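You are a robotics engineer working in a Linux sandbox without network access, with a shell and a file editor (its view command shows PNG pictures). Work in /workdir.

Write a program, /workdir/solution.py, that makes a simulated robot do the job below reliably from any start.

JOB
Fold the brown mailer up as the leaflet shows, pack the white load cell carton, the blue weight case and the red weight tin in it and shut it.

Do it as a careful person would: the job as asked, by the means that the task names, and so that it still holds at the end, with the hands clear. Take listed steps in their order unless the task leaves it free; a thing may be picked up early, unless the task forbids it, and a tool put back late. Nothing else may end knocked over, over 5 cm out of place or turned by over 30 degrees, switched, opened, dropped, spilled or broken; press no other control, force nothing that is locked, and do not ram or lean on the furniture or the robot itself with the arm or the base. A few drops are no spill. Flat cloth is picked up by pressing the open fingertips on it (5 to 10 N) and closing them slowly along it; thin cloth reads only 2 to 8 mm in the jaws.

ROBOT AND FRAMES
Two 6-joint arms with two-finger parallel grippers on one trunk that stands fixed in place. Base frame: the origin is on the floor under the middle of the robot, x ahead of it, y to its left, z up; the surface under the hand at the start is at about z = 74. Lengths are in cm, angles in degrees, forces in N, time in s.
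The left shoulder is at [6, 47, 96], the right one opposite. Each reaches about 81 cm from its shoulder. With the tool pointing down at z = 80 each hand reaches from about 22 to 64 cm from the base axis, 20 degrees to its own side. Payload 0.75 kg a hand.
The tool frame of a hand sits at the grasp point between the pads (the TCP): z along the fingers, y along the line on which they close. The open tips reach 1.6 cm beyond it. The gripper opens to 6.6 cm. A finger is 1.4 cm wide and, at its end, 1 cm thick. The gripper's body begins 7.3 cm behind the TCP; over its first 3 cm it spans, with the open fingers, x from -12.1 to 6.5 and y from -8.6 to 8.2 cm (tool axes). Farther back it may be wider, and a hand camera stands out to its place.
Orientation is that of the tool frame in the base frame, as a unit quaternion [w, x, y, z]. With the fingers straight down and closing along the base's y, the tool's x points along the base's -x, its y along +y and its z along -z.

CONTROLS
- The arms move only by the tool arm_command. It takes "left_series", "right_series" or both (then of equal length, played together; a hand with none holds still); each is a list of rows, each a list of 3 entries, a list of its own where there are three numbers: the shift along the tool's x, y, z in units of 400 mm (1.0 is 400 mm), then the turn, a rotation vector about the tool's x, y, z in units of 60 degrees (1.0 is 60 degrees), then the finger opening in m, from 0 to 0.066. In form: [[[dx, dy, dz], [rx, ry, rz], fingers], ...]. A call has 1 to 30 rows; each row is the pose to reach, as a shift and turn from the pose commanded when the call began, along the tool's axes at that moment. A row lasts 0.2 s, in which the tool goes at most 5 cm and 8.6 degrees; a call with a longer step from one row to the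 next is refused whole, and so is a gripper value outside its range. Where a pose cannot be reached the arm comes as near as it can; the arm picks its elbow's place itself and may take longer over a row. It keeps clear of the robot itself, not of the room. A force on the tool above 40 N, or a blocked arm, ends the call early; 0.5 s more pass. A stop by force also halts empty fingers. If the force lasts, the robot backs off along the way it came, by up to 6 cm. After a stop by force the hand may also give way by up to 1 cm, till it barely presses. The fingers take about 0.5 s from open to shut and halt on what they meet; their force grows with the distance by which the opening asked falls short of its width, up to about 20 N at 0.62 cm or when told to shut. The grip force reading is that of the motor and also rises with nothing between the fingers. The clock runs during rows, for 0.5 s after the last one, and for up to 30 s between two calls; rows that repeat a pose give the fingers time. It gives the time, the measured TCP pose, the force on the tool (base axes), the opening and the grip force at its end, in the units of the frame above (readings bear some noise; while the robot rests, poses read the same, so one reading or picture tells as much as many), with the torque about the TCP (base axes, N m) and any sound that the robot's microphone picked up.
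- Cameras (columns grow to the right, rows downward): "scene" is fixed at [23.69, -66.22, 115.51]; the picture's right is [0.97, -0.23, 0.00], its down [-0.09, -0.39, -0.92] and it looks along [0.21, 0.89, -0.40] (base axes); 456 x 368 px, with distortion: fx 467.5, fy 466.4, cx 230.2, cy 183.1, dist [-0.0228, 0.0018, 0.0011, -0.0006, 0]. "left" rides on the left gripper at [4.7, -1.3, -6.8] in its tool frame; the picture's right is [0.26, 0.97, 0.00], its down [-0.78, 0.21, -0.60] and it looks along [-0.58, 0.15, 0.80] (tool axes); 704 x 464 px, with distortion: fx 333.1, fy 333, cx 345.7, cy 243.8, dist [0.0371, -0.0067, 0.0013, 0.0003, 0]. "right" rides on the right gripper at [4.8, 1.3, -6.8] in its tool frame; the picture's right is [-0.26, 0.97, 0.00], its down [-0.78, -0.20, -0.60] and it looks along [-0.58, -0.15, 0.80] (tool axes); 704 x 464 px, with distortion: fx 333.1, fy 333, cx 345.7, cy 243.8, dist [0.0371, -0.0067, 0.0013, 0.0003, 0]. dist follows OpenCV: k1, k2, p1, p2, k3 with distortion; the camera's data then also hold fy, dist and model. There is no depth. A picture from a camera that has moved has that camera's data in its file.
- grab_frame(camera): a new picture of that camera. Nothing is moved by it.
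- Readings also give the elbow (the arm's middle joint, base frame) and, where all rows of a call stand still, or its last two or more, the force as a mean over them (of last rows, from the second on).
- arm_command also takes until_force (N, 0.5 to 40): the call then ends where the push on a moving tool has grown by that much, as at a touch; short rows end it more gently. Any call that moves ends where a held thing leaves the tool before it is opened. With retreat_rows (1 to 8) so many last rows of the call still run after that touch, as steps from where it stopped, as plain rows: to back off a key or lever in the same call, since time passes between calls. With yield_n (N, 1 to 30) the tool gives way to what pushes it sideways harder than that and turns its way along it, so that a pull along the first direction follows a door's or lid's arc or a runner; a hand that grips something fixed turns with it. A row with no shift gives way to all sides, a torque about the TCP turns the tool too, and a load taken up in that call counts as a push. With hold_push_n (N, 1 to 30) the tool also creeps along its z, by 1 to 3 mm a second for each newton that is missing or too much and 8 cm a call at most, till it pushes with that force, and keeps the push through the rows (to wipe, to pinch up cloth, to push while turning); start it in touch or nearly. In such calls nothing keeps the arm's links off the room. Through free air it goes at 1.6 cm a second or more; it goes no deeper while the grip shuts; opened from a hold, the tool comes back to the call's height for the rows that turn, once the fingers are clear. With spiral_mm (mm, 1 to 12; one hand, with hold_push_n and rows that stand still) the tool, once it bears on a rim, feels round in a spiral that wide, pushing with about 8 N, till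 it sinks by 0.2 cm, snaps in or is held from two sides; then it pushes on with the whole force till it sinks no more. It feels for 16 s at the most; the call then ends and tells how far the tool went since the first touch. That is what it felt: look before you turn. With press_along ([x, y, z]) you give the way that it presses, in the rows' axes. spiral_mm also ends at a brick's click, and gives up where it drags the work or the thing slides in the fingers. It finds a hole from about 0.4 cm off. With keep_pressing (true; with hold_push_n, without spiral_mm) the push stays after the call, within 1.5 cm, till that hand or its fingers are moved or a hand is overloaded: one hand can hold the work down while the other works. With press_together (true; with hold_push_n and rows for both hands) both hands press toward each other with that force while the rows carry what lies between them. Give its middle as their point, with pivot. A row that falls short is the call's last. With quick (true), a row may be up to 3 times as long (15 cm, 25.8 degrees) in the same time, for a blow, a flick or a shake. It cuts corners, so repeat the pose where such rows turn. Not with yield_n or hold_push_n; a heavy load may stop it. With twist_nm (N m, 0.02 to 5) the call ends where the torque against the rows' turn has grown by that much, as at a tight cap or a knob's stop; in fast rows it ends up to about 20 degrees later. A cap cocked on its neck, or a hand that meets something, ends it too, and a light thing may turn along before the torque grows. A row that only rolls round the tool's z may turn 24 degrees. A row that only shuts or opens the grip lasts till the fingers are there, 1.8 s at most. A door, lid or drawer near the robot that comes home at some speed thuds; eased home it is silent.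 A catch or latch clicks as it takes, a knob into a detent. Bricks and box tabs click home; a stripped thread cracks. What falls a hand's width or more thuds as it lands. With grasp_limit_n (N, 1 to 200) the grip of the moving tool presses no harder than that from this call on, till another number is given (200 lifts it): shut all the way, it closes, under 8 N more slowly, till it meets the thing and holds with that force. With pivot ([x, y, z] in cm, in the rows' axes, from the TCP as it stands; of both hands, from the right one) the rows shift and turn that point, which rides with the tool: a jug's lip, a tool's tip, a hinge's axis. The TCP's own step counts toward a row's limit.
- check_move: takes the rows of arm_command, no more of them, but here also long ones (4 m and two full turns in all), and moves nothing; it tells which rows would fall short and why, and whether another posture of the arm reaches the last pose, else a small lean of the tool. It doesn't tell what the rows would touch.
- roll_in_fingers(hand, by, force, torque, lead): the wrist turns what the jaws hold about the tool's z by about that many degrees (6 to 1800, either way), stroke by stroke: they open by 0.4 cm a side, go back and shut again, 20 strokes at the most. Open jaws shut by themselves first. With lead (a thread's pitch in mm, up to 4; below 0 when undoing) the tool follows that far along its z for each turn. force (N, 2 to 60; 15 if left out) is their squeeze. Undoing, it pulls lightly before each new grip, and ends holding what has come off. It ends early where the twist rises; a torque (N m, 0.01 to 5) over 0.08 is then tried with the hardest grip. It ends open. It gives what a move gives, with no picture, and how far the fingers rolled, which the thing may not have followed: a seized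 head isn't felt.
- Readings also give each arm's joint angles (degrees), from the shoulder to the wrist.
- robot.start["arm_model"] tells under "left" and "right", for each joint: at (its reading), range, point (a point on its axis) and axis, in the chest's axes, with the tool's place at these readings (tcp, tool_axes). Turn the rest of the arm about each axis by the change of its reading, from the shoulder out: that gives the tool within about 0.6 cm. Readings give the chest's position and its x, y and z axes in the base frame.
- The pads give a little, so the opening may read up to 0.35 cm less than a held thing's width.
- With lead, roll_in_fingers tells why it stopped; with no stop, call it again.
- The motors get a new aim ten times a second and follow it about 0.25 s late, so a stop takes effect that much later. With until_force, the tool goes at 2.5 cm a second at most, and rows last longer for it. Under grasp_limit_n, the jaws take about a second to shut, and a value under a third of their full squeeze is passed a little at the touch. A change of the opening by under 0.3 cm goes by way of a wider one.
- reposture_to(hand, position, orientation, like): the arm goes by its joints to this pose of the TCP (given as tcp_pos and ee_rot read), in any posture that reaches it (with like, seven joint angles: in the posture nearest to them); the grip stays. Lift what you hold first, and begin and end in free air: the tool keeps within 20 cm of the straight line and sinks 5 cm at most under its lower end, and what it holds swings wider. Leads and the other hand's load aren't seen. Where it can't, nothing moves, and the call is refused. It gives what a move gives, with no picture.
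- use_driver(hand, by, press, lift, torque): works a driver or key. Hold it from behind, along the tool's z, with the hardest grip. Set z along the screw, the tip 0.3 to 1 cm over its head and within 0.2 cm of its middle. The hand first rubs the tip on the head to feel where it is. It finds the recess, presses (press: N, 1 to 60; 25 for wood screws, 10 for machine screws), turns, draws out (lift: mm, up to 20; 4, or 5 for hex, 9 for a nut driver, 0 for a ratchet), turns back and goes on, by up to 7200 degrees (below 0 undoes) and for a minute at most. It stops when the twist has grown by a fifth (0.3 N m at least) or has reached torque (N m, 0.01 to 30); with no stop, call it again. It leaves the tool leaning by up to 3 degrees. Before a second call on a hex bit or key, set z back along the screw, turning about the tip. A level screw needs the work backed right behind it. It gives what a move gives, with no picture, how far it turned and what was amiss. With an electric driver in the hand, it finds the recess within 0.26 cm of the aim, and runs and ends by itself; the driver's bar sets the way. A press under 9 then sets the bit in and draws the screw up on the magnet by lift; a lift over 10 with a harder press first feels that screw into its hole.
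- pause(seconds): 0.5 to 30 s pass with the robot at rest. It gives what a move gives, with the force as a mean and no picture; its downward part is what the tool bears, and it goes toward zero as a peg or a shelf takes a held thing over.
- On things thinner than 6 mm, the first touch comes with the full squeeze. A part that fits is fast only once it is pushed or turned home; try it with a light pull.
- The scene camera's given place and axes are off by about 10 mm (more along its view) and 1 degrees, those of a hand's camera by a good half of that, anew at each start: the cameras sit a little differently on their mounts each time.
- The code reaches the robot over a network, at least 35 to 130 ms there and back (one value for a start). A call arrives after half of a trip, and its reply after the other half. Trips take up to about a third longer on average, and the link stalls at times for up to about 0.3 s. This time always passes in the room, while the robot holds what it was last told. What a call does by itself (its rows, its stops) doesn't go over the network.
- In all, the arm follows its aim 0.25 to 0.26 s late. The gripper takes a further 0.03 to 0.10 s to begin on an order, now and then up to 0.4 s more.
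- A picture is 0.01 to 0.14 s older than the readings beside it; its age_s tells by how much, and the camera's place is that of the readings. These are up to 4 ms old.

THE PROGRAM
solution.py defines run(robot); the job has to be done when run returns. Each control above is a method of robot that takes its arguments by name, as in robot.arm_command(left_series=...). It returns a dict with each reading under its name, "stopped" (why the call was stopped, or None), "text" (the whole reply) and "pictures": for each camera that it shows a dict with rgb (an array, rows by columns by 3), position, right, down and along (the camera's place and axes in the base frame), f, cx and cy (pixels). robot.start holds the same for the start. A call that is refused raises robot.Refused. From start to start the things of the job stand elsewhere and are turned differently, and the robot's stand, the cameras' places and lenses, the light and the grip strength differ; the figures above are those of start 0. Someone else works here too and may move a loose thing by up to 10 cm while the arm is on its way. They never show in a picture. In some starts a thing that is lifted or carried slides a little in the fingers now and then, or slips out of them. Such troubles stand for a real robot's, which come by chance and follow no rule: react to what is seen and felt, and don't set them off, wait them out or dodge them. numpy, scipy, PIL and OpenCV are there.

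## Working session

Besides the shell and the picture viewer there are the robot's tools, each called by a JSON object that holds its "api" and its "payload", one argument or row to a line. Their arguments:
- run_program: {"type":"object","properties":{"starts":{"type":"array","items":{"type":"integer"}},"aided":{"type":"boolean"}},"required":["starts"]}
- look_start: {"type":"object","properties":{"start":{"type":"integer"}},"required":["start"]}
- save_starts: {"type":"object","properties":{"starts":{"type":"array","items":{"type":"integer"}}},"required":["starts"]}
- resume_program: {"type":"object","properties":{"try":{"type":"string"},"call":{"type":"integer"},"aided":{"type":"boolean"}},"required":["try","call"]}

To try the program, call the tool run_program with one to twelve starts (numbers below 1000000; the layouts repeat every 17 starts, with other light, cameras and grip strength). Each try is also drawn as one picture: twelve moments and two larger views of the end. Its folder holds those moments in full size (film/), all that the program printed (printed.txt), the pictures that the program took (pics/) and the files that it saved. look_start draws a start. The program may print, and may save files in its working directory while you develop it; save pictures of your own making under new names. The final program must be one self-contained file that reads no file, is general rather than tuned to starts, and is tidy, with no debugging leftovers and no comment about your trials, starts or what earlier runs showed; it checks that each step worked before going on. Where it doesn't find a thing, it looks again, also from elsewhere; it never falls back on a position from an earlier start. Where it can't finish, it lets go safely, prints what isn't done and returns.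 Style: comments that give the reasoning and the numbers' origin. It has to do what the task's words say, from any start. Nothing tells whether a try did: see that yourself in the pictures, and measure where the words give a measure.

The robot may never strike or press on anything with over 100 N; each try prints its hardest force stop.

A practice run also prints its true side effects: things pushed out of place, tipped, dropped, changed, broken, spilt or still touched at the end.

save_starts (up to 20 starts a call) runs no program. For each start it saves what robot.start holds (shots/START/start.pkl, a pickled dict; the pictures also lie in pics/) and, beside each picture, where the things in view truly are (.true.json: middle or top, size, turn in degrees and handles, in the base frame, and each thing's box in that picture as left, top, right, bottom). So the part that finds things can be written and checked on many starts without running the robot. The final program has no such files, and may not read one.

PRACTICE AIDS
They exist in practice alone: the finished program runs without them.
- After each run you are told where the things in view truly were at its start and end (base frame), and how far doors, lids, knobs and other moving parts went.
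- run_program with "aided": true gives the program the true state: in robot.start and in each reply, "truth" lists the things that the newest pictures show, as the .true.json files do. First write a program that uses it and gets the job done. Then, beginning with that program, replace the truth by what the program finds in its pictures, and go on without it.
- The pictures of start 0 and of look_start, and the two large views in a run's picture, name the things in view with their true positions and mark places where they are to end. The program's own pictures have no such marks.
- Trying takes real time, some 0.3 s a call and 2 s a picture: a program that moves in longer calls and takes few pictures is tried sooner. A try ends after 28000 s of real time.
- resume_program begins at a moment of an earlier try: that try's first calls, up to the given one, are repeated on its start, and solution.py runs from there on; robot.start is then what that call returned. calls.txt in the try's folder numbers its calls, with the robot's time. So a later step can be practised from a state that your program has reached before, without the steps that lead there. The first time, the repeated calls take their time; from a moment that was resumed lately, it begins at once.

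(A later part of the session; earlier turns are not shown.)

```bash
cd /workdir; cat src/80_fold.py
```

```text
# ---------------------------------------------------------------------------------------------- folding the box

# Creased card springs back to two thirds of (peak angle - 10.5) if the peak is held for 20 s. So walls and ears
# are bent to about 150 degrees to stand at 85. Each push needs the other hand to hold the card, in line with it.
DWELL = 20
WING_GRIP = pose((18, 9.6, CARD / 2), turn(EZ * -10) @ tool(0, 90, 90))
# For each push: the holding hand, its spot on the card, its orientation (out of the other's way) and force.
HOLDS = {'left wing': ('right', (13.2, -5.5), tool(50, 35, -130), 12),
         'back': ('right', (-3.5, -5), tool(90, 25, -165), 15),
         'front': ('right', (2, -10), tool(68, 33, -78), 15),
         'left': ('right', (-0.8, -4.5), tool(170, 18, -95), 15),
         'right': ('left', (0, 4), tool(90, 22, 92), 13)}
EAR_PUSHES = {'left back ear': tool(-170, 38, 115), 'left front ear': tool(-180, 30, 90),
              'right back ear': tool(140, 33, -115), 'right front ear': tool(170, 30, -90)}


class Folder(Carrier):
    """Slides the blank into place and folds its walls. Poses and loads here are in the mailer's frame."""

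    def work(self, hand, rows):
        """Play rows while the holding hand bears the reaction; where that hand gives way, the mailer has too."""
        M = self.mailer.pose
        loads = [np.zeros(6) if row.load is None else np.resize(np.r_[row.load, 0, 0, 0], 6) for row in rows]
        loads = [(load.reshape(2, 3) @ M[:3, :3].T).ravel() for load in loads]
        series = {hand: [Row(M @ row.pose, row.grip, load) for row, load in zip(rows, loads)]}
        held = self.held
        if held:
            series[held.hand] = [Row(held.pose, 0, -held.force * EZ - load[:3] * vec(1, 1, 0)) for load in loads]
        finished = self.play(series)
        if held:
            self.held = held._replace(tip=self.tip(held.hand)[:3, 3])
            self.mailer.place = self.mailer.place + (self.held.tip - held.tip) * vec(1, 1, 0)
        return finished

    def tow(self, place):
        """One stroke of sliding the blank under pressed fingertips: one hand shifts it, two also turn it.

        The card creeps under the fingers and follows some 88 % of their way.
        """
        centre, goal = (apply(flat_pose(*p), BLANK_CENTRE) for p in (self.mailer.place, place))
        way, swing = (goal - centre) / 0.88, np.clip(wrap(place[2] - self.mailer.place[2]) / 0.88, -45, 45)
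        if np.linalg.norm(way) > 4 or abs(swing) < 2.5:
            swing, spots = 0, {'left' if centre[1] > 0 else 'right': centre}
        else:
            spots = {hand: min(self.inner_points(), key=lambda p: np.linalg.norm(
                p - centre - turn(EZ * -swing / 2) @ vec(0, 11.5 * SIDE[hand], 0))) for hand in HANDS}
        self.stand_by(*(set(HANDS) - set(spots)))
        landed = {}
        for hand, spot in spots.items():
            R = tool(0, 10 if len(spots) == 2 else 0, 130 * SIDE[hand])
            T = pose((*spot[:2], TABLE + CARD + support(R, EZ)), R)
            self.fly(hand, shift(0, 0, 4) @ T, 0)
            landed[hand] = self.touch(hand, T, 7)
        series, count = {}, math.ceil((np.linalg.norm(way) + abs(swing) / 5) / 0.6)
        for hand, T in landed.items():
            path = [T[:3, 3] + way * s + (turn(EZ * swing * s) - np.eye(3)) @ (T[:3, 3] - centre) for s in steps(0, 1, count)]
            drags = unit(np.diff([T[:3, 3], *path], axis=0)) * 2.5  # the table's friction
            series[hand] = [Row(pose(p, T[:3, :3]), 0, drag - 7 * EZ) for p, drag in zip(path, drags)]
            series[hand] += [series[hand][-1]._replace(load=-7 * EZ)] * 2
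        self.play(series)
        self.play({hand: self.line(hand, [shift(0, 0, 1) @ self.aim(hand)], pace=0.3)
                   + [Row(shift(0, 0, 4) @ self.aim(hand), 0)] for hand in landed})
        heading = self.mailer.place[2] + swing * 0.88
        self.mailer.place = np.r_[(centre + way * 0.88 - turn(EZ * heading) @ BLANK_CENTRE)[:2], heading]

    def inner_points(self):
        """Points of the blank that have card all round them for 2 cm."""
        card = self.mailer.points()
        ring = np.c_[BEARINGS[::3] * 2.6, np.zeros(12)]
        return card[cKDTree(card).query(card[:, None] + ring)[0].max(1) < 0.65]

    def catch_edge(self, hand, T, outward):
        """Slide a fingertip along the table up to the card's edge, and press it there so that friction can lift it."""
        def at(out, up=0.0):
            return self.mailer.pose @ shift(*(outward * out + EZ * up)) @ T

        self.fly(hand, at(0.7, 4), 0)
        level = self.touch(hand, at(0.7), 2)[2, 3] - at(0.7)[2, 3]
        n, before = self.mailer.pose[:3, :3] @ outward, -0.7
        for force in (3, 4.5, 6, 7.5):  # the table's friction may stop the finger short
            self.move(hand, at(-0.1, level), pace=0.4, rest=2, load=-force * n - 2 * EZ)
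            depth = (at(0)[:3, 3] - self.tip(hand)[:3, 3]) @ n
            if depth > 0.1 or (depth > -0.3 and depth - before < 0.08):
                break
            before = depth
        self.play({hand: [Row(at(-0.1, level + 0.12 * s), 0, -(force + (3 - force) * s) * n - 2 * (1 - s) * EZ)
                          for s in np.linspace(0, 1, 10)]})

    def swing(self, hand, stance, hinge, axis, angles, width):
        """Bend a crease through the angles. stance(angle) gives the hand's pose, the point pushed and a preload.

        The arms are soft, so the crease's resistance (0.025 N cm a degree and cm, less than half of that once
        it yields at 10.5 degrees) is allowed for, and more is added while the finger lags.
        """
        def row(angle):
            T, point, preload = stance(angle)
            tangent = np.cross(axis, point - hinge)
            moment = 0.025 * width * max(0, min(angle, 10.5 + 0.445 * (angle - 10.5)))
            force = unit(tangent) * np.clip(moment / np.linalg.norm(tangent) + extra, -2, 14) + preload
            return Row(T, 0, np.r_[force, np.cross(point - T[:3, 3], force)])

        extra = 0
        for start, end in zip(angles, angles[1:]):
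            count = math.ceil(max(2, abs(end - start) / 4, gap(stance(start)[0], stance(end)[0])[0] / 0.8))
            self.work(hand, [row(angle) for angle in steps(start, end, count)])
            T, point, _ = stance(end)
            reached = apply(inv(self.mailer.pose) @ self.tip(hand) @ inv(T), point)
            extra += 1.5 * (point - reached) @ unit(np.cross(axis, point - hinge))

    def lift_flap(self, hand, name, spot, bearing, length, width, yaw, peak):
        """Raise a flat flap by friction on its edge, slip the finger under it, and bend it over to the peak angle."""
        outward, hinge = vec(*cos_sin(bearing), 0), vec(*spot, CARD / 2)

        def way(angle):
            return outward * cos_sin(angle)[0] + EZ * cos_sin(angle)[1]

        def stance(angle):
            lean = np.interp(angle, (15, 60, 150), (0, 25, 35))
            depth = np.interp(angle, (0, 30, 45, 65, 85), (0, 0.1, 0.3, 0.9, 1.3))
            on_edge = angle + lean < 90  # first the finger's side meets the edge, then its end meets the flap's face
            point = hinge + way(angle - 90) * CARD / 2 + way(angle) * (length - depth * (not on_edge))
            corner = point - way(90 - lean) * depth * on_edge
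            return (pose(corner + way(-lean) * 0.9, tool(yaw, lean, bearing)), point,
                    -way(angle) * np.interp(angle, (45, 70), (3, 0)))

        start = self.mailer.angles[name] - 12
        if start < 15:
            start = 1.5
            self.catch_edge(hand, stance(0)[0], outward)
        else:
            self.fly(hand, self.mailer.pose @ shift(*(outward * 2.5 + EZ)) @ stance(start)[0], 0)
            self.move(hand, self.mailer.pose @ stance(start)[0], pace=0.8)
        self.swing(hand, stance, hinge, np.cross(outward, EZ), [*np.arange(start, peak - 4, 10), peak, peak], width)
        if peak > 100:
            self.wait(DWELL)
        self.work(hand, [Row(stance(angle)[0], 0) for angle in np.arange(peak - 5, 0.55 * peak - 12, -5)])
        self.move(hand, shift(*(self.mailer.pose[:3, :3] @ outward * 2 + 6 * EZ)) @ self.aim(hand))

    def lift_wing(self):
        """The lid's left wing is raised first, as a handle: the back wall has no free edge of its own."""
        self.hold(*HOLDS['left wing'])
        self.outcomes = [{'left wing': 45}, {'left wing': 5}]
        self.lift_flap('left', 'left wing', (18.1, 7.7), 90, 4.85, 10, 0, 98)

    def raise_back(self):
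        """Pinch the wing and carry it so that the back wall bends over while the lid folds away behind it."""
        wing = self.mailer.angles['left wing']
        course = np.array([(0, 0, max(wing, 48)), (20, 0, 35), (40, 0, 20), (60, 0, 10), (100, -5, 0), (115, -17, 0),
                           (130, -40, 0), (155, -88, 0)])  # back wall, lid and wing; the hand stays above the walls

        def grip_at(back, lid, wing):
            return frames({'back': back, 'lid': lid, 'left wing': wing})['left wing'] @ WING_GRIP

        def stance(back):
            lid, wing = (np.interp(back, course[:, 0], column) for column in course.T[1:])
            return grip_at(back, lid, wing), apply(frames({'back': back})['back'], (11.42, 5, CARD / 2)), np.zeros(3)

        self.hold(*HOLDS['back'], 'left wing')
        start, wing = max(0, self.mailer.angles['back']), self.mailer.angles['left wing']
        # Over the table the hand cannot lie flatter than a wing at 48 degrees; it is lowered to meet a flatter one.
        steep = max(wing, 48 - start)
        T = self.mailer.pose @ grip_at(start, self.mailer.angles['lid'], steep)
        face = self.mailer.frames({'left wing': steep})['left wing'][:3, 2]
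        under = shift(*face * math.radians(wing - steep) * 4.8) @ T
        self.fly('left', under @ shift(0, 0, -5), 2.4)
        self.move('left', under @ shift(0, 0, -3.5), rest=1, free=True)
        self.move('left', under @ shift(0, 0, -2), T, pace=0.7, rest=1)
        self.jaws('left', 0)
        if self.width('left') < 0.08:
            raise Snag('the fingers missed the wing')
        self.outcomes = [{'back': 83, 'lid': -48, 'left wing': 8, 'left back ear': -8, 'right back ear': -8},
                         {'back': 20, 'lid': 0, 'left wing': 30}]
        self.swing('left', stance, PANELS['back'].hinge, PANELS['back'].axis, [*np.arange(start, 151, 10), 155, 155], 17)
        self.wait(DWELL)
        self.move('left', *[self.mailer.pose @ grip_at(*angles) for angles in steps(course[-1], (86, -48, 8), 4)], pace=0.7)
        self.release('right')
        self.move('left', flat_pose(*FOLD + (0.3, 0, 0)) @ grip_at(86, -48, 8), pace=0.7, rest=1)
        self.mailer.place = FOLD.copy()
        self.jaws('left', 3)
        self.move('left', self.aim('left') @ shift(0, 0, -6), pace=1)

    def raise_front(self):
        self.hold(*HOLDS['front'])
        self.outcomes = [{'front': 85, 'left front ear': 0, 'right front ear': 0}, {'front': 5}]
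        self.lift_flap('left', 'front', (-5.65, -6), 180, 5.7, 17, -90, 148)

    def fold_ear(self, name):
        """Push the ear round with a fingertip, low down so that its wall is not bent along."""
        hand, wall, _ = name.split()
        self.hold(*HOLDS[hand])
        F, R = frames(self.mailer.angles)[wall], EAR_PUSHES[name]
        hinge = apply(F, PANELS[name].hinge + EX * (5.65 + 1.6) * (1 if wall == 'back' else -1))
        axis = F[:3, :3] @ PANELS[name].axis

        def stance(angle):
            spoke = turn(axis * angle) @ EY * SIDE[hand]
            face = np.cross(spoke, axis)
            return pose(hinge + 3.7 * spoke + face * (support(R, face) + CARD / 2), R), hinge + 3.7 * spoke, np.zeros(3)

        start = self.mailer.angles[name] - 15
        T = self.mailer.pose @ stance(start)[0]
        self.fly(hand, shift(0, 4 * SIDE[hand], 2) @ T if start < 15 else shift(0, 0, 6) @ T, 0)
        self.move(hand, T, pace=1.5, free=True)
        self.outcomes = [{name: 87}, {name: 10}]
        self.swing(hand, stance, hinge, axis, [start, *np.arange(start + 30, 140, 20), 148, 148], 5.3)
        self.wait(DWELL)
        self.work(hand, [Row(stance(angle)[0], 0) for angle in range(142, 75, -6)])
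        self.move(hand, shift(0, 2 * SIDE[hand], 8) @ self.aim(hand), pace=1.5)

    def pinch_wall(self, hand, R=tool(), x=0.0):
        """Grip the finished double wall on the hand's own side."""
        T = self.mailer.at((x, 8.5 * SIDE[hand], 2.5), R)
        self.fly(hand, shift(0, 0, 6) @ T, 3)
        self.move(hand, T, pace=1.2, rest=1)
        self.jaws(hand, 0)
        if not 0.5 < self.width(hand) < 1.6:  # two layers and their gap measure 0.95
            raise Snag('the fingers missed the wall')
        return T

    def hold_for_side(self, hand):
        if hand == 'right':
            self.hold(*HOLDS['right'])
        elif not (self.held and self.width(self.held.hand) > 0.5):
            self.release(*HANDS)
            self.stand_by('left')
            self.held = Hold('right', self.pinch_wall('right'), 8, self.tip('right')[:3, 3])
            self.confirm()

    def roll_side(self, hand):
        """Lift the side flap by its edge, raise the outer wall, and roll the inner wall over it with open jaws.

        The course is counted by the inner wall's total turn: flat at 0, upright at 90, hanging inside at 270.
        """
        s, (outer, top, inner) = SIDE[hand], (f'{hand} {part}' for part in ('outer', 'top', 'inner'))
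        upright = 6 if hand == 'right' else 0  # the right hand needs this lean to reach

        def way(angle):
            return vec(0, s * cos_sin(angle)[0], cos_sin(angle)[1])

        def resistance(angle):
            return 7.5 * min(1, angle / 12) * (1 + angle / 300)  # N cm for these 11 cm creases

        def stance(total):
            raised = np.interp(total - ahead, (0, 91), (0, 91))
            rolled = (total - raised) * np.interp(total, (200, 270), (0.53, 0.5))
            root = vec(0, 8.82 * s, CARD / 2)
            hinge, along, face = root + 5.83 * way(raised) + 0.65 * way(raised + rolled), way(total), way(total - 90)
            lean = max(np.interp(total, (8, 35, 70, 120, 170, 220, 245), (0, 40, 40, 20, upright, upright, 0)),
                       0.7 * (91 - raised) * (total > 120))
            depth, on_edge = np.interp(total, (0, 20, 30, 50, 205, 240), (0, 0.1, 0.3, 2.8, 2.8, 0.5)), total + lean < 90
            point = hinge + face * CARD / 2 + along * (5.48 - depth * (not on_edge))
            corner = point - way(90 - lean) * depth * on_edge + way(-lean) * np.interp(total + lean, (160, 200), (0.9, 0))
            # Late in the roll the second finger keeps the outer wall upright.
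            behind = root + 5.83 * way(raised) + way(-lean) * np.interp(total, (200, 235), (1.4, 0.15))
            grip = (np.interp(total, (105, 165), (0, 5)) if total <= 165 and ahead == 50 else
                    np.clip((behind - corner) @ way(-lean), 0, 5))
            push = resistance(total - raised - rolled) / ((point - hinge) @ along)
            levers = s * np.cross(point - root, [-face, along])[:, 0]
            rub = np.clip((1.2 * resistance(raised) - push * levers[0]) / max(levers[1], 1), 0, push) * (60 < total < 200)
            force = (along * (rub - np.interp(total, (35, 55), (3, 0))) - face * push if total < 215 else
                     -EZ * push * abs(face[2]))
            return pose(corner + way(-lean) * grip / 2, tool(0, lean, 90 * s)), grip, force, point

        def row(total):
            T, grip, force, point = stance(total)
            return Row(T, grip, np.r_[force + extra, np.cross(point - T[:3, 3], force + extra)])

        self.hold_for_side(hand)
        if self.mailer.angles[outer] > 20:
            self.look(outer)
        angles, extra = self.mailer.angles, np.zeros(3)
        start = angles[outer] + angles[top] + angles[inner]
        ahead = 50  # how far the inner wall has turned when the outer one begins to rise
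        if start > 125:  # it has sprung back from a roll: come down astride it and draw it in again
            ahead = start - angles[outer]
            T, grip = stance(start)[:2]
            self.fly(hand, self.mailer.pose @ shift(0, 1.5 * s, 3.5) @ T, grip)
            self.move(hand, self.mailer.pose @ shift(0, 0.5 * s, 0.8) @ T, pace=0.8, free=True)
        elif start > 30:  # its edge is already off the table
            start = 50
            self.fly(hand, self.mailer.pose @ shift(0, 5 * s, 1) @ stance(50)[0], 0)
            self.move(hand, self.mailer.pose @ stance(50)[0], pace=0.8)
        else:
            start = 1.5
            self.catch_edge(hand, stance(0)[0], way(0))
        self.outcomes = [{outer: 90, top: 81, inner: 98}, {outer: 52, top: 50, inner: 64}, {outer: 5, top: 5, inner: 5}]
        for end in range(int(start) // 10 * 10 + 10, 241, 10):
            self.work(hand, [row(total) for total in steps(start, end, 5 if end < 55 else 3)])
            lag = stance(end)[0][:3, 3] - (inv(self.mailer.pose) @ self.tip(hand))[:3, 3]
            if lag[2] < -1.5:
                raise Snag(f'the {hand} wall does not roll in')
            if end > 200:  # with the jaws astride the wall, the box hardly needs holding
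                self.held = self.held._replace(force=6)
            start, extra = end, np.clip(extra + lag * vec(1, end > 55, 0), -3, 3)
        self.latch(hand)

    def latch(self, hand):
        """Shut the jaws low on the two walls. Once the tabs have scraped over the floor to their slots, the jaws
        slide down the walls and drag them in; bearing down any earlier would jam them."""
        def stroke(a, b, count):  # from one (opening, height, downward push) to another
            rows = [Row(pose((0, SIDE[hand] * min(8.97 - grip / 2, 8.5), z), tool()), grip, -push * EZ)
                    for grip, z, push in steps(a, b, count)]
            return self.work(hand, rows) or self.work(hand, rows[-2:]) or self.work(hand, rows[-1:] * 2)

        self.heard = ''
        stroke((3.2, 1.7, 0), (2.4, 1.6, 0), 3)
        for _ in range(3):
            stroke((2.4, 1.6, 0), (1.3, 1.8, 0), 5)
            if self.width(hand) < 1.6:
                stroke((1.3, 1.8, 4), (0.6, 1.0, 14), 6)
            if 'click' in self.heard or _ == 2:
                break
            stroke((2.0, 1.4, 0), (2.4, 1.5, 0), 3)
        stroke((1.3, 1.1, 2), (1.3, 1.1, 2), 3)
        stroke((2.4, 1.4, 0), (2.4, 1.4, 0), 3)
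        self.rise(hand, 7)
        if self.heard.count('click') < 2:
            self.press_ridge(hand)

    def press_ridge(self, hand):
        """Tabs that only stand over their slots go home when the wall's top is pressed."""
        R = tool(0, 8, 90 * SIDE[hand]) if hand == 'right' else tool()
        if hand in self.unsure:
            self.anchor(hand)
        self.move(hand, self.mailer.at((0, 8.4 * SIDE[hand], 8), R), grip=0, rest=2, free=True)
        self.move(hand, self.mailer.at((0, 8.4 * SIDE[hand], 6.6), R), pace=0.5)
        for force in (10, 16):
            self.move(hand, self.mailer.at((0, 8.4 * SIDE[hand], 6.1), R), load=-force * EZ, rest=3)
        self.rise(hand, 4)

    def drag(self, place):
        """Move the box by one of its finished walls."""
        hand = 'right' if self.mailer.place[1] < 9 else 'left'
        self.release(*HANDS)
        self.stand_by(OTHER[hand])
        grip = inv(self.mailer.pose) @ self.pinch_wall(hand, tool(0, 10, 180), -1)
        self.move(hand, flat_pose(*place) @ grip, pace=0.8, rest=1)
        self.mailer.place = place.copy()
        self.jaws(hand, 2.5)
        self.rise(hand, 7)
```

```bash
cd /workdir; cat src/85_lid.py src/90_job.py; cat dev/off.py; cat dev/lay17.py; cat /tmp/d1.py
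```

```text
# ---------------------------------------------------------------------------------------------- the lid

WINGS = ('left wing', 'right wing')


def astride(F, outward, along, grip, roll, tilt, inset, flip):
    """Jaws across a crease of the lid, whose point F is: one finger on the lid, inset from it, one on the flap.

    The closing line is rolled that far from the lid's plane, and the hand tilted along the crease.
    """
    (c, s), (c_tilt, s_tilt) = cos_sin(roll), cos_sin(tilt)
    jaw, back = outward * c + EZ * s, outward * s - EZ * c
    y, z = jaw * flip, -(back * c_tilt + along * s_tilt)
    return F @ pose(-outward * inset - EZ * CARD / 2 + jaw * grip / 2 + back * 0.7 * s_tilt, np.c_[np.cross(y, z), y, z])


def squeeze(angle, reach, roll, slack):
    """The inset and the opening with which rolled jaws hold a flap at that angle, reach cm from its crease."""
    (c, s), (c_roll, s_roll) = cos_sin(angle), cos_sin(roll)
    depth = reach * s + (1 - c) * CARD / 2 + slack
    return depth * c_roll / s_roll - reach * c - s * CARD / 2, depth / s_roll


def wing_grips(hand, skews):
    """Pinches of a wing with the fingers in its plane, askew towards the lid's free end."""
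    s = SIDE[hand]
    return [pose((17.6, s * 10.5, CARD / 2), turn(EZ * -s * skew) @ tool(0, 90, 90 * s)) for skew in skews]


class Closer(Folder):
    """Creases the lid's flaps and shuts it. The empty-handed box slides at 1 N, so nothing here pushes it one way."""

    def crease(self, hand, name, grips, course, place=None):
        """Pinch a flap, carry it through the course of (its angle, the lid's, seconds there), and then to a place."""
        def changes(key):
            return {name: key[0], 'lid': key[1]}

        def stance(key, grip):
            return self.mailer.frames(changes(key))[name] @ grip

        self.stand_by(OTHER[hand])
        course = [(max(-8, self.mailer.angles[name]), self.mailer.angles['lid'], 0), *course]
        keys = [course[0], *(key for a, b in zip(course, course[1:]) for key in steps(a, b, 3))]
        grip = self.roomiest(hand, grips, [(lambda grip, key=key: stance(key, grip), 1, changes(key)) for key in keys])
        T = stance(course[0], grip)
        self.fly(hand, T @ shift(0, 0, -4), 4.5)
        self.move(hand, T @ shift(0, 0, -1), pace=1.2, free=True)
        self.move(hand, T, rest=1)
        self.jaws(hand, 0)
        if self.width(hand) < 0.08:
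            raise Snag(f'the fingers missed the {name} flap')
        self.outcomes = [{name: 70, 'lid': course[-1][1] - 2}, changes(course[0])]
        for a, b in zip(course, course[1:]):
            if not self.move(hand, *[stance(key, grip) for key in steps(a, b, 11)], pace=1, rest=1):
                raise Snag(f'the {name} flap slipped out of the fingers')
            if b[2]:
                self.wait(b[2])
        if place is not None:
            self.move(hand, flat_pose(*place) @ inv(self.mailer.pose) @ self.aim(hand), pace=0.5, rest=1)
            self.mailer.place = place.copy()
        self.jaws(hand, 3)
        self.move(hand, self.aim(hand) @ shift(0, 0, -5), pace=1.2)

    # The flaps are left at about 70 degrees: they then spring against the walls, and that holds the lid shut.
    def crease_tuck(self):
        grips = [pose((25.8, -5.2, CARD / 2), turn(EZ * skew) @ tool(180, 90, -90)) for skew in (10, 15, 20, 30)]
        self.crease('right', 'tuck', grips, [(50, -48, 0), (120, -40, DWELL), (74, -44, 0)])

    def crease_wing(self, hand):
        lid = self.mailer.angles['lid']
        self.crease(hand, hand + ' wing', wing_grips(hand, (0, 5, 9, 12, 15, 19)),
                    [(50, lid, 0), (120, lid + 4, DWELL), (72, lid + 4, 0)])

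    def raise_lid(self):
        """Stand the lid up by its left wing, which also serves to move the box to where it is shut."""
        course = [(70, 26, DWELL)] * int(self.mailer.angles['lid'] < -5) + [(70, max(8, self.mailer.angles['lid']), 0)]
        self.crease('left', 'left wing', wing_grips('left', (36, 40, 45, 52)), course, SHUT)

    def follow(self, rows_of, course, count=8):
        """Play, for each hand, the rows that its function makes of the keys along the course."""
        for a, b in zip(course, course[1:]):
            for _ in range(2):
                if self.play({hand: [row(*key) for key in steps(a, b, count)] for hand, row in rows_of.items()}):
                    break
                a = b

    def best_variant(self, hand, row, variants, course):
        keys = [course[0], *(key for a, b in zip(course, course[1:]) for key in steps(a, b, 2))]
        variant = self.roomiest(hand, variants, [(lambda variant, key=key: row(*key, variant).pose, 4, {'lid': key[0]})
                                                 for key in keys])
        return lambda *key: row(*key, variant)

    def lower_wings(self):
        """Each hand squeezes a wing under the lid, and both swing the lid down till the walls hold the wings."""
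        def rows(hand):
            def row(lid, inset, grip, roll, slack, force, variant):
                s = SIDE[hand]
                F = self.mailer.frames({'lid': lid})['lid'] @ shift(19, s * 7.7, CARD / 2 - slack)
                tilt = np.interp(lid, (0, 65), (abs(variant), 15))
                return Row(astride(F, EY * s, EX, grip, roll, tilt, inset, np.sign(variant)), grip, -force * s * F[:3, 1])
            return self.best_variant(hand, row, (35, -35, 45, -45, 55, -55), course)

        def key(wing, lid, slack, force):
            return lid, *squeeze(wing, 3.3, 62, slack), 62, slack, force

        start, inset = self.mailer.angles['lid'], squeeze(118, 3.3, 62, 0)[0]
        loose = key(min(self.mailer.angles[name] for name in WINGS) - 7, start, 0.5, 0)
        course = [np.subtract(loose, (0, 2.5, 0, 0, 0, 0)), loose, key(80, start, 0.4, 1.5), key(100, start, 0.2, 1.5),
                  *[key(118, max(start, lid), 0, 1.5) for lid in (start + 2, 25, 45, 66)], (66, inset, 4.3, 28, 0, 0)]
        self.stand_by(*HANDS)
        rows_of = {}
        for hand in HANDS:
            rows_of[hand] = rows(hand)
            self.fly(hand, *rows_of[hand](*course[0])[:2])
        self.outcomes = [{'lid': 46, **dict.fromkeys(WINGS, 87)}, {'lid': 20, **dict.fromkeys(WINGS, 72)}]
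        self.follow(rows_of, course)
        self.move('right', shift(0, -8, 6) @ self.aim('right'))
        # Held down for a while, the lid's crease sets far enough for the wings to stay between the walls.
        down = [(lid, inset, 4.3, roll, 0, 0) for lid, roll in ((66, 28), (70, 8), (80, 3), (52, 3), (40, 3))]
        self.follow({'left': rows_of['left']}, down[:3], 10)
        self.wait(30)
        self.follow({'left': rows_of['left']}, down[2:], 10)
        self.move('left', shift(0, 3, 4) @ self.aim('left'))

    def shut(self):
        """The left hand backs the box up; the right squeezes the tuck flap under the lid and steers it in."""
        def row(lid, inset, grip, roll, slack, force, press, variant):
            F = self.mailer.frames({'lid': lid})['lid'] @ shift(22.35, -1.5, CARD / 2 - slack)
            return Row(astride(F, EX, -EY, grip, roll, abs(variant), inset, np.sign(variant)), grip,
                       -force * F[:3, 0] - press * EZ)

        def key(tuck, lid, slack, force):
            return max(lid, start), *squeeze(tuck, 3, 55, slack), 55, slack, force, 0

        self.stand_by('right')
        wall = turn(EY * (90 - self.mailer.angles['back']))
        T = self.mailer.at(vec(5.8, -1.2, 0) + wall @ vec(0.64, 0, 3.2), wall @ turn(EX * -33) @ tool(0, 24, 0))
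        self.fly('left', shift(2, 0, 3) @ T, 6)
        self.move('left', shift(0.6, 0, 0) @ T, pace=1, free=True)
        self.move('left', T, pace=0.3, rest=1)
        start, inset = self.mailer.angles['lid'], squeeze(108, 3, 55, 0)[0]
        loose = key(self.mailer.angles['tuck'] - 11, start, 0.6, 0)
        course = [np.subtract(loose, (0, 2.5, 0, 0, 0, 0, 0)), loose, key(80, 48, 0.4, 2.5), key(100, 48, 0.2, 2.5),
                  key(112, 50, 0, 2.5), key(110, 62, 0, 2.5), key(108, 74, 0, 2.5),
                  (78, inset, 4.3, 25, 0, 0, 1), (86, inset, 4.3, -5, 0, 0, 2), (94, inset, 4.3, -8, 0, 0, 6)]
        right = self.best_variant('right', row, (17, 10, 24, -17, -10, -24), course)
        self.fly('right', *right(*course[0])[:2])
        self.outcomes = [{'lid': 95, 'tuck': 83}, {'lid': 70, 'tuck': 72}, {'lid': 46, 'tuck': 72}]
        self.follow({'right': right}, course)
        self.wait(DWELL)
        self.rise('right', 6, 0.5)
        self.move('left', shift(2, 0, 4) @ self.aim('left'))


# ---------------------------------------------------------------------------------------------- the job

class Job(Closer):
    """The steps in the leaflet's order, each tried until the pictures show that it worked."""

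    def pursue(self, aim, done, action, check, tries=4):
        """Act and check until done() holds; after a snag the hands draw back first."""
        for _ in range(tries):
            if done():
                return
            for part in (action, check):
                try:
                    part()
                except Snag as snag:
                    print(f'While trying to {aim}: {snag}.')
                    self.draw_back()
        if not done():
            raise GiveUp(f'could not {aim}')

    def fold(self, aim, limits, action, *also):
        """Pursue a step that is done when the creases have been seen at these angles at least."""
        self.pursue(aim, lambda: self.outcomes == [{}] and all(self.mailer.angles[name] >= least for name, least in limits.items()),
                    lambda: self.outcomes == [{}] and action(), lambda: self.look(*also))

    def draw_back(self):
        """Let go of the card and leave it the way the fingers point, which is the way they came."""
        for hand in sorted(HANDS, key=lambda hand: bool(self.held) and self.held.hand == hand):
            for _ in range(3):
                try:
                    if self.space(hand).clearance(self.arm[hand].q)[0] < 2:
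                        self.jaws(hand, self.width(hand) + 1.2 * (self.width(hand) > 0.08))
                        self.move(hand, shift(0, 0, 3) @ self.aim(hand) @ shift(0, 0, -4), pace=1)
                except Snag:
                    self.arm[hand].bias *= 0
        self.held = None

    def lies_at(self, place, distance, angle):
        return np.linalg.norm(self.mailer.place[:2] - place[:2]) < distance and abs(wrap(self.mailer.place[2] - place[2])) < angle

    def swept(self):
        """Points of the table that the blank and the fingers will pass over."""
        now, swing = self.mailer.place, wrap(-self.mailer.place[2])
        pivot = apply(flat_pose(*WORK), BLANK_CENTRE)
        turning = [np.r_[(pivot - turn(EZ * heading) @ BLANK_CENTRE)[:2], heading] for heading in now[2] + np.linspace(0, swing, 14)]
        rim = np.vstack([PANEL_POINTS[name] for name in PANELS])[::3]
        standing = rim[rim[:, 0] < 11.5]  # the lid is in the air by the time the blank is at FOLD
        fingers = cover(np.array([(-2.5, -23), (2.5, -23), (2.5, 23), (-2.5, 23)]), [0])
        return np.vstack([apply(flat_pose(*place), rim) for place in [now, *steps(now, turning[0], 12), *turning]]
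                         + [apply(flat_pose(*place), standing) for place in steps(WORK, FOLD, 3)]
                         + [apply(flat_pose(*FOLD), fingers), apply(flat_pose(*PACK), rim[abs(rim).max(1) < 12])])

    def make_room(self):
        """Move the items that are in the blank's way, or will be out of reach once the lid stands in the air."""
        def aside(item):
            return (item.place is not None and barred.query(item.points()[:, :2])[0].min() > 1
                    and (item in moved or self.packing_room(item, item.pose()[None])[0] > 0.3))

        def park(item):
            self.park(item, swept)
            moved.append(item)

        swept, moved = self.swept(), []
        barred = cKDTree(swept[:, :2])
        for item in self.items:
            self.pursue(f'find the {item.name}', lambda: item.place is not None, lambda: None, lambda: self.find(item), 2)
        self.stand_by(*HANDS)
        for item in self.items:
            self.pursue(f'move the {item.name} aside', lambda: aside(item),
                        lambda: item.place is not None and park(item), lambda: self.find(item), 5)

    def place_blank(self):
        self.pursue('slide the blank into place', lambda: self.lies_at(WORK, 1, 3.5), lambda: self.tow(WORK), self.look, 12)

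    def back_wall(self):
        def action():
            if self.mailer.angles['back'] < 25:
                self.place_blank()
                self.fold('lift the wing', {'left wing': 28}, self.lift_wing, 'left wing')
            self.raise_back()
        self.fold('raise the back wall', {'back': 72}, action, 'back', 'lid')

    def front_wall(self):
        self.fold('raise the front wall', {'front': 72}, self.raise_front, 'front')

    def ears(self):
        for name in EAR_PUSHES:
            self.fold(f'fold in the {name}', {name: 65}, lambda: self.fold_ear(name))

    def sides(self):
        for hand in ('right', 'left'):
            self.fold(f'lock the {hand} wall', {f'{hand} outer': 75, f'{hand} inner': 70}, lambda: self.roll_side(hand))
            self.mailer.angles.update(LOCKED_WALL[hand])
            self.slack.update(dict.fromkeys(LOCKED_WALL[hand], 0.5))

    def place_box(self):
        self.pursue('move the box', lambda: self.lies_at(PACK, 1.2, 5), lambda: self.drag(PACK), lambda: self.look('lid'))

    def pack_all(self):
        for item in self.items:
            def check():
                self.find(item)
                self.look()
            self.pursue(f'pack the {item.name}', lambda: self.packed(item),
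                        lambda: item.place is not None and self.pack(item), check, 7)

    def lid_flaps(self):
        self.place_box()
        self.look('lid', 'tuck')
        self.fold('crease the tuck flap', {'tuck': 60}, self.crease_tuck, 'tuck', 'lid', 'right wing')
        self.fold('crease the right wing', {'right wing': 60}, lambda: self.crease_wing('right'), 'lid', *WINGS)
        self.fold('crease the left wing', {'left wing': 60}, lambda: self.crease_wing('left'), 'lid', 'left wing')

    def wings(self):
        self.pursue('stand the lid up', lambda: self.mailer.angles['lid'] > -12 and self.lies_at(SHUT, 1.5, 5),
                    self.raise_lid, lambda: self.look('lid', *WINGS))
        self.fold('get the wings into the box', {'lid': 36}, self.lower_wings, 'lid', 'tuck')

    def close(self):
        self.fold('shut the lid', {'lid': 88}, self.shut, 'lid')
        self.stand_by(*HANDS)
import glob,pickle,time
exec(''.join(open(f).read() for f in sorted(glob.glob('/workdir/src/[0-9]*.py')))); STATES=[]; exec(open('/workdir/dev/hooks.py').read())
class Fake:
    Refused=ValueError
    def __init__(s): s.start=pickle.load(open('/workdir/shots/4/start.pkl','rb')); s.t=0; s.n=0
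    def arm_command(s,**k):
        s.n+=1; s.t+=.5+.2*max(len(v) for v in k.values()); return {**s.start,'text':'','stopped':None,'time_s':s.t}
    def pause(s,seconds): s.t+=seconds; return {**s.start,'time_s':s.t}
    def reposture_to(s,**k): return s.start
class Dry(Job):
    "kinematics only: everything works as planned"
    closed=0.3
    def joints(s,h): return s.arm[h].q
    def tip(s,h): return s.aim(h)
    def width(s,h): return s.arm[h].grip or s.closed
    def holds(s,h,g): return True
    def touch(s,h,T,f): return _touch(s,h,T,f)
    def pinch_wall(s,*a):
        s.closed=1; T=super().pinch_wall(*a); return T
    def release(s,*h): super().release(*h)
    def look(s,*n):
        s.mailer.angles.update(s.outcomes[0]); s.outcomes=[{}]
        s.best_view([OTHER[s.held.hand]] if s.held else HANDS,np.r_[1,1,3,[12 if k in n else 1 for k in CREASES]],np.r_[.2,.2,.8,np.full(16,4.)])
    def picture(s,h): return None
    def spot(s,i,v): return True
    def find(s,i): pass
    def fly(s,h,T,grip=None,*a,**k):
        g=s.arm[h].grip if grip is None else grip; c=s.space(h,g).clearance(s.arm[h].joints(T))[0]
        if c<1.0: print('     tight fly',h,round(c,1),traceback.extract_stack()[-2].name)
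        return super().fly(h,T,grip,*a,**k)
    def play(s,series,free=False):
        for h,rows in series.items():
            m=joint_margin(s.arm[h].joints(np.array([r.pose for r in rows]))).min()
            if m<2: print('     margin',h,round(m,1),[f.name for f in traceback.extract_stack()[-4:-1]])
        return super().play(series,free)
    def roomiest(s,hand,options,stages):
        room=np.min([s.space(hand,g,c).clearance(s.arm[hand].joints(np.array([p(o) for o in options])),('table','things')) for p,g,c in stages],0); print('     room',hand,room.round(1))
        return super().roomiest(hand,options,stages)
def offline(place,items=(),**ang):
    w=Dry(Fake()); w.mailer=Mailer(place); LONG={v:k for k,v in SHORT.items()}; w.mailer.angles.update({LONG[k]:v for k,v in ang.items()})
    w.lens=np.array([[333,0,345.7],[0,333,243.8],[0,0,1]]); w.size=(704,464); w.table.solid[:]=False; w.table.mat[2:]=True; w.table.solid[:2,7:34,:35]=True
    for it,p in zip(w.items,items): it.place=vec(*p)
    for h in HANDS: w.arm[h].q=solve(h,STAND_BY[h]); w.arm[h].command=STAND_BY[h]
    return w
BOX=dict(front=84,back=84,**{s+k:90 for s in 'LR' for k in('outer','top','inner','fear','bear')})
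# dry run of make_room + pack_all on all layouts with the start-4 map shifted
exec(open('/workdir/dev/off.py').read())
import json,sys,io,contextlib
def truth(k):
    T={}
    for f in glob.glob(f'/workdir/shots/{k}/pics/*.true.json')+glob.glob(f'/workdir/shots/{k+17}/pics/*.true.json'):
        d=json.load(open(f))
        for t in (d if isinstance(d,list) else d.get('things',d.get('truth'))): T[t['name']]=t
    return T
def world(k):
    T=truth(k); w=load('/workdir/runs/058_start4/ck_survey.pkl'); dx,dy=np.round(np.array(T['thumb nut']['centre'][:2])-(44,-29)).astype(int) if 'thumb nut' in T else (0,0)
    w.table.solid[:,:,56:]=False; w.table.solid[:,:,40:]=False; w.table.mat[2:]=True
    w.table.solid=np.roll(w.table.solid,(dx,dy),(1,2)); w.table.solid[:,:dx]=False; w.table.mat[:2+dx]=False
    m=T['brown mailer']; w.mailer=Mailer((*m['centre'][:2],wrap(m['yaw']+90)))
    for it in w.items: it.place=vec(*T[it.name]['centre'][:2],T[it.name]['yaw'])
    for h in HANDS: w.arm[h].q=w.arm[h].joints(STAND_BY[h])
    return w,(dx,dy)
if __name__=='__main__':
  for k in map(int,sys.argv[1:]):
    w,d=world(k); t=time.time(); out=io.StringIO()
    try:
      with contextlib.redirect_stdout(out):
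        w.make_room(); w.place_blank(); w.mailer.place=PACK.copy(); w.mailer.angles.update(OPEN_BOX); print('|'); w.pack_all()
    except GiveUp as e: out.write('GIVEUP '+str(e))
    L=[l.strip() for l in out.getvalue().split('\n')]; L=[l for i,l in enumerate(L) if l not in L[:i]]
    import re
    print(k,d[0],d[1],round(time.time()-t),re.sub(r' +',' ',' '.join(L).replace('carry ','; ').replace(' skew 0','').replace('lean ','L').replace('right','r').replace('left','l'))[:520],flush=True)
exec(open('/workdir/dev/off.py').read())
w=offline((38,18,-9),[(43,-12,20),(31,-11,70),(55,-19,0)])
for name in STAGES[1:]:
    if name=='regauge': continue
    t=time.time(); getattr(w,name)(); print(name,w.robot.n,round(w.robot.t),'cpu',round(time.time()-t,1),w.mailer.place.round(1))
```

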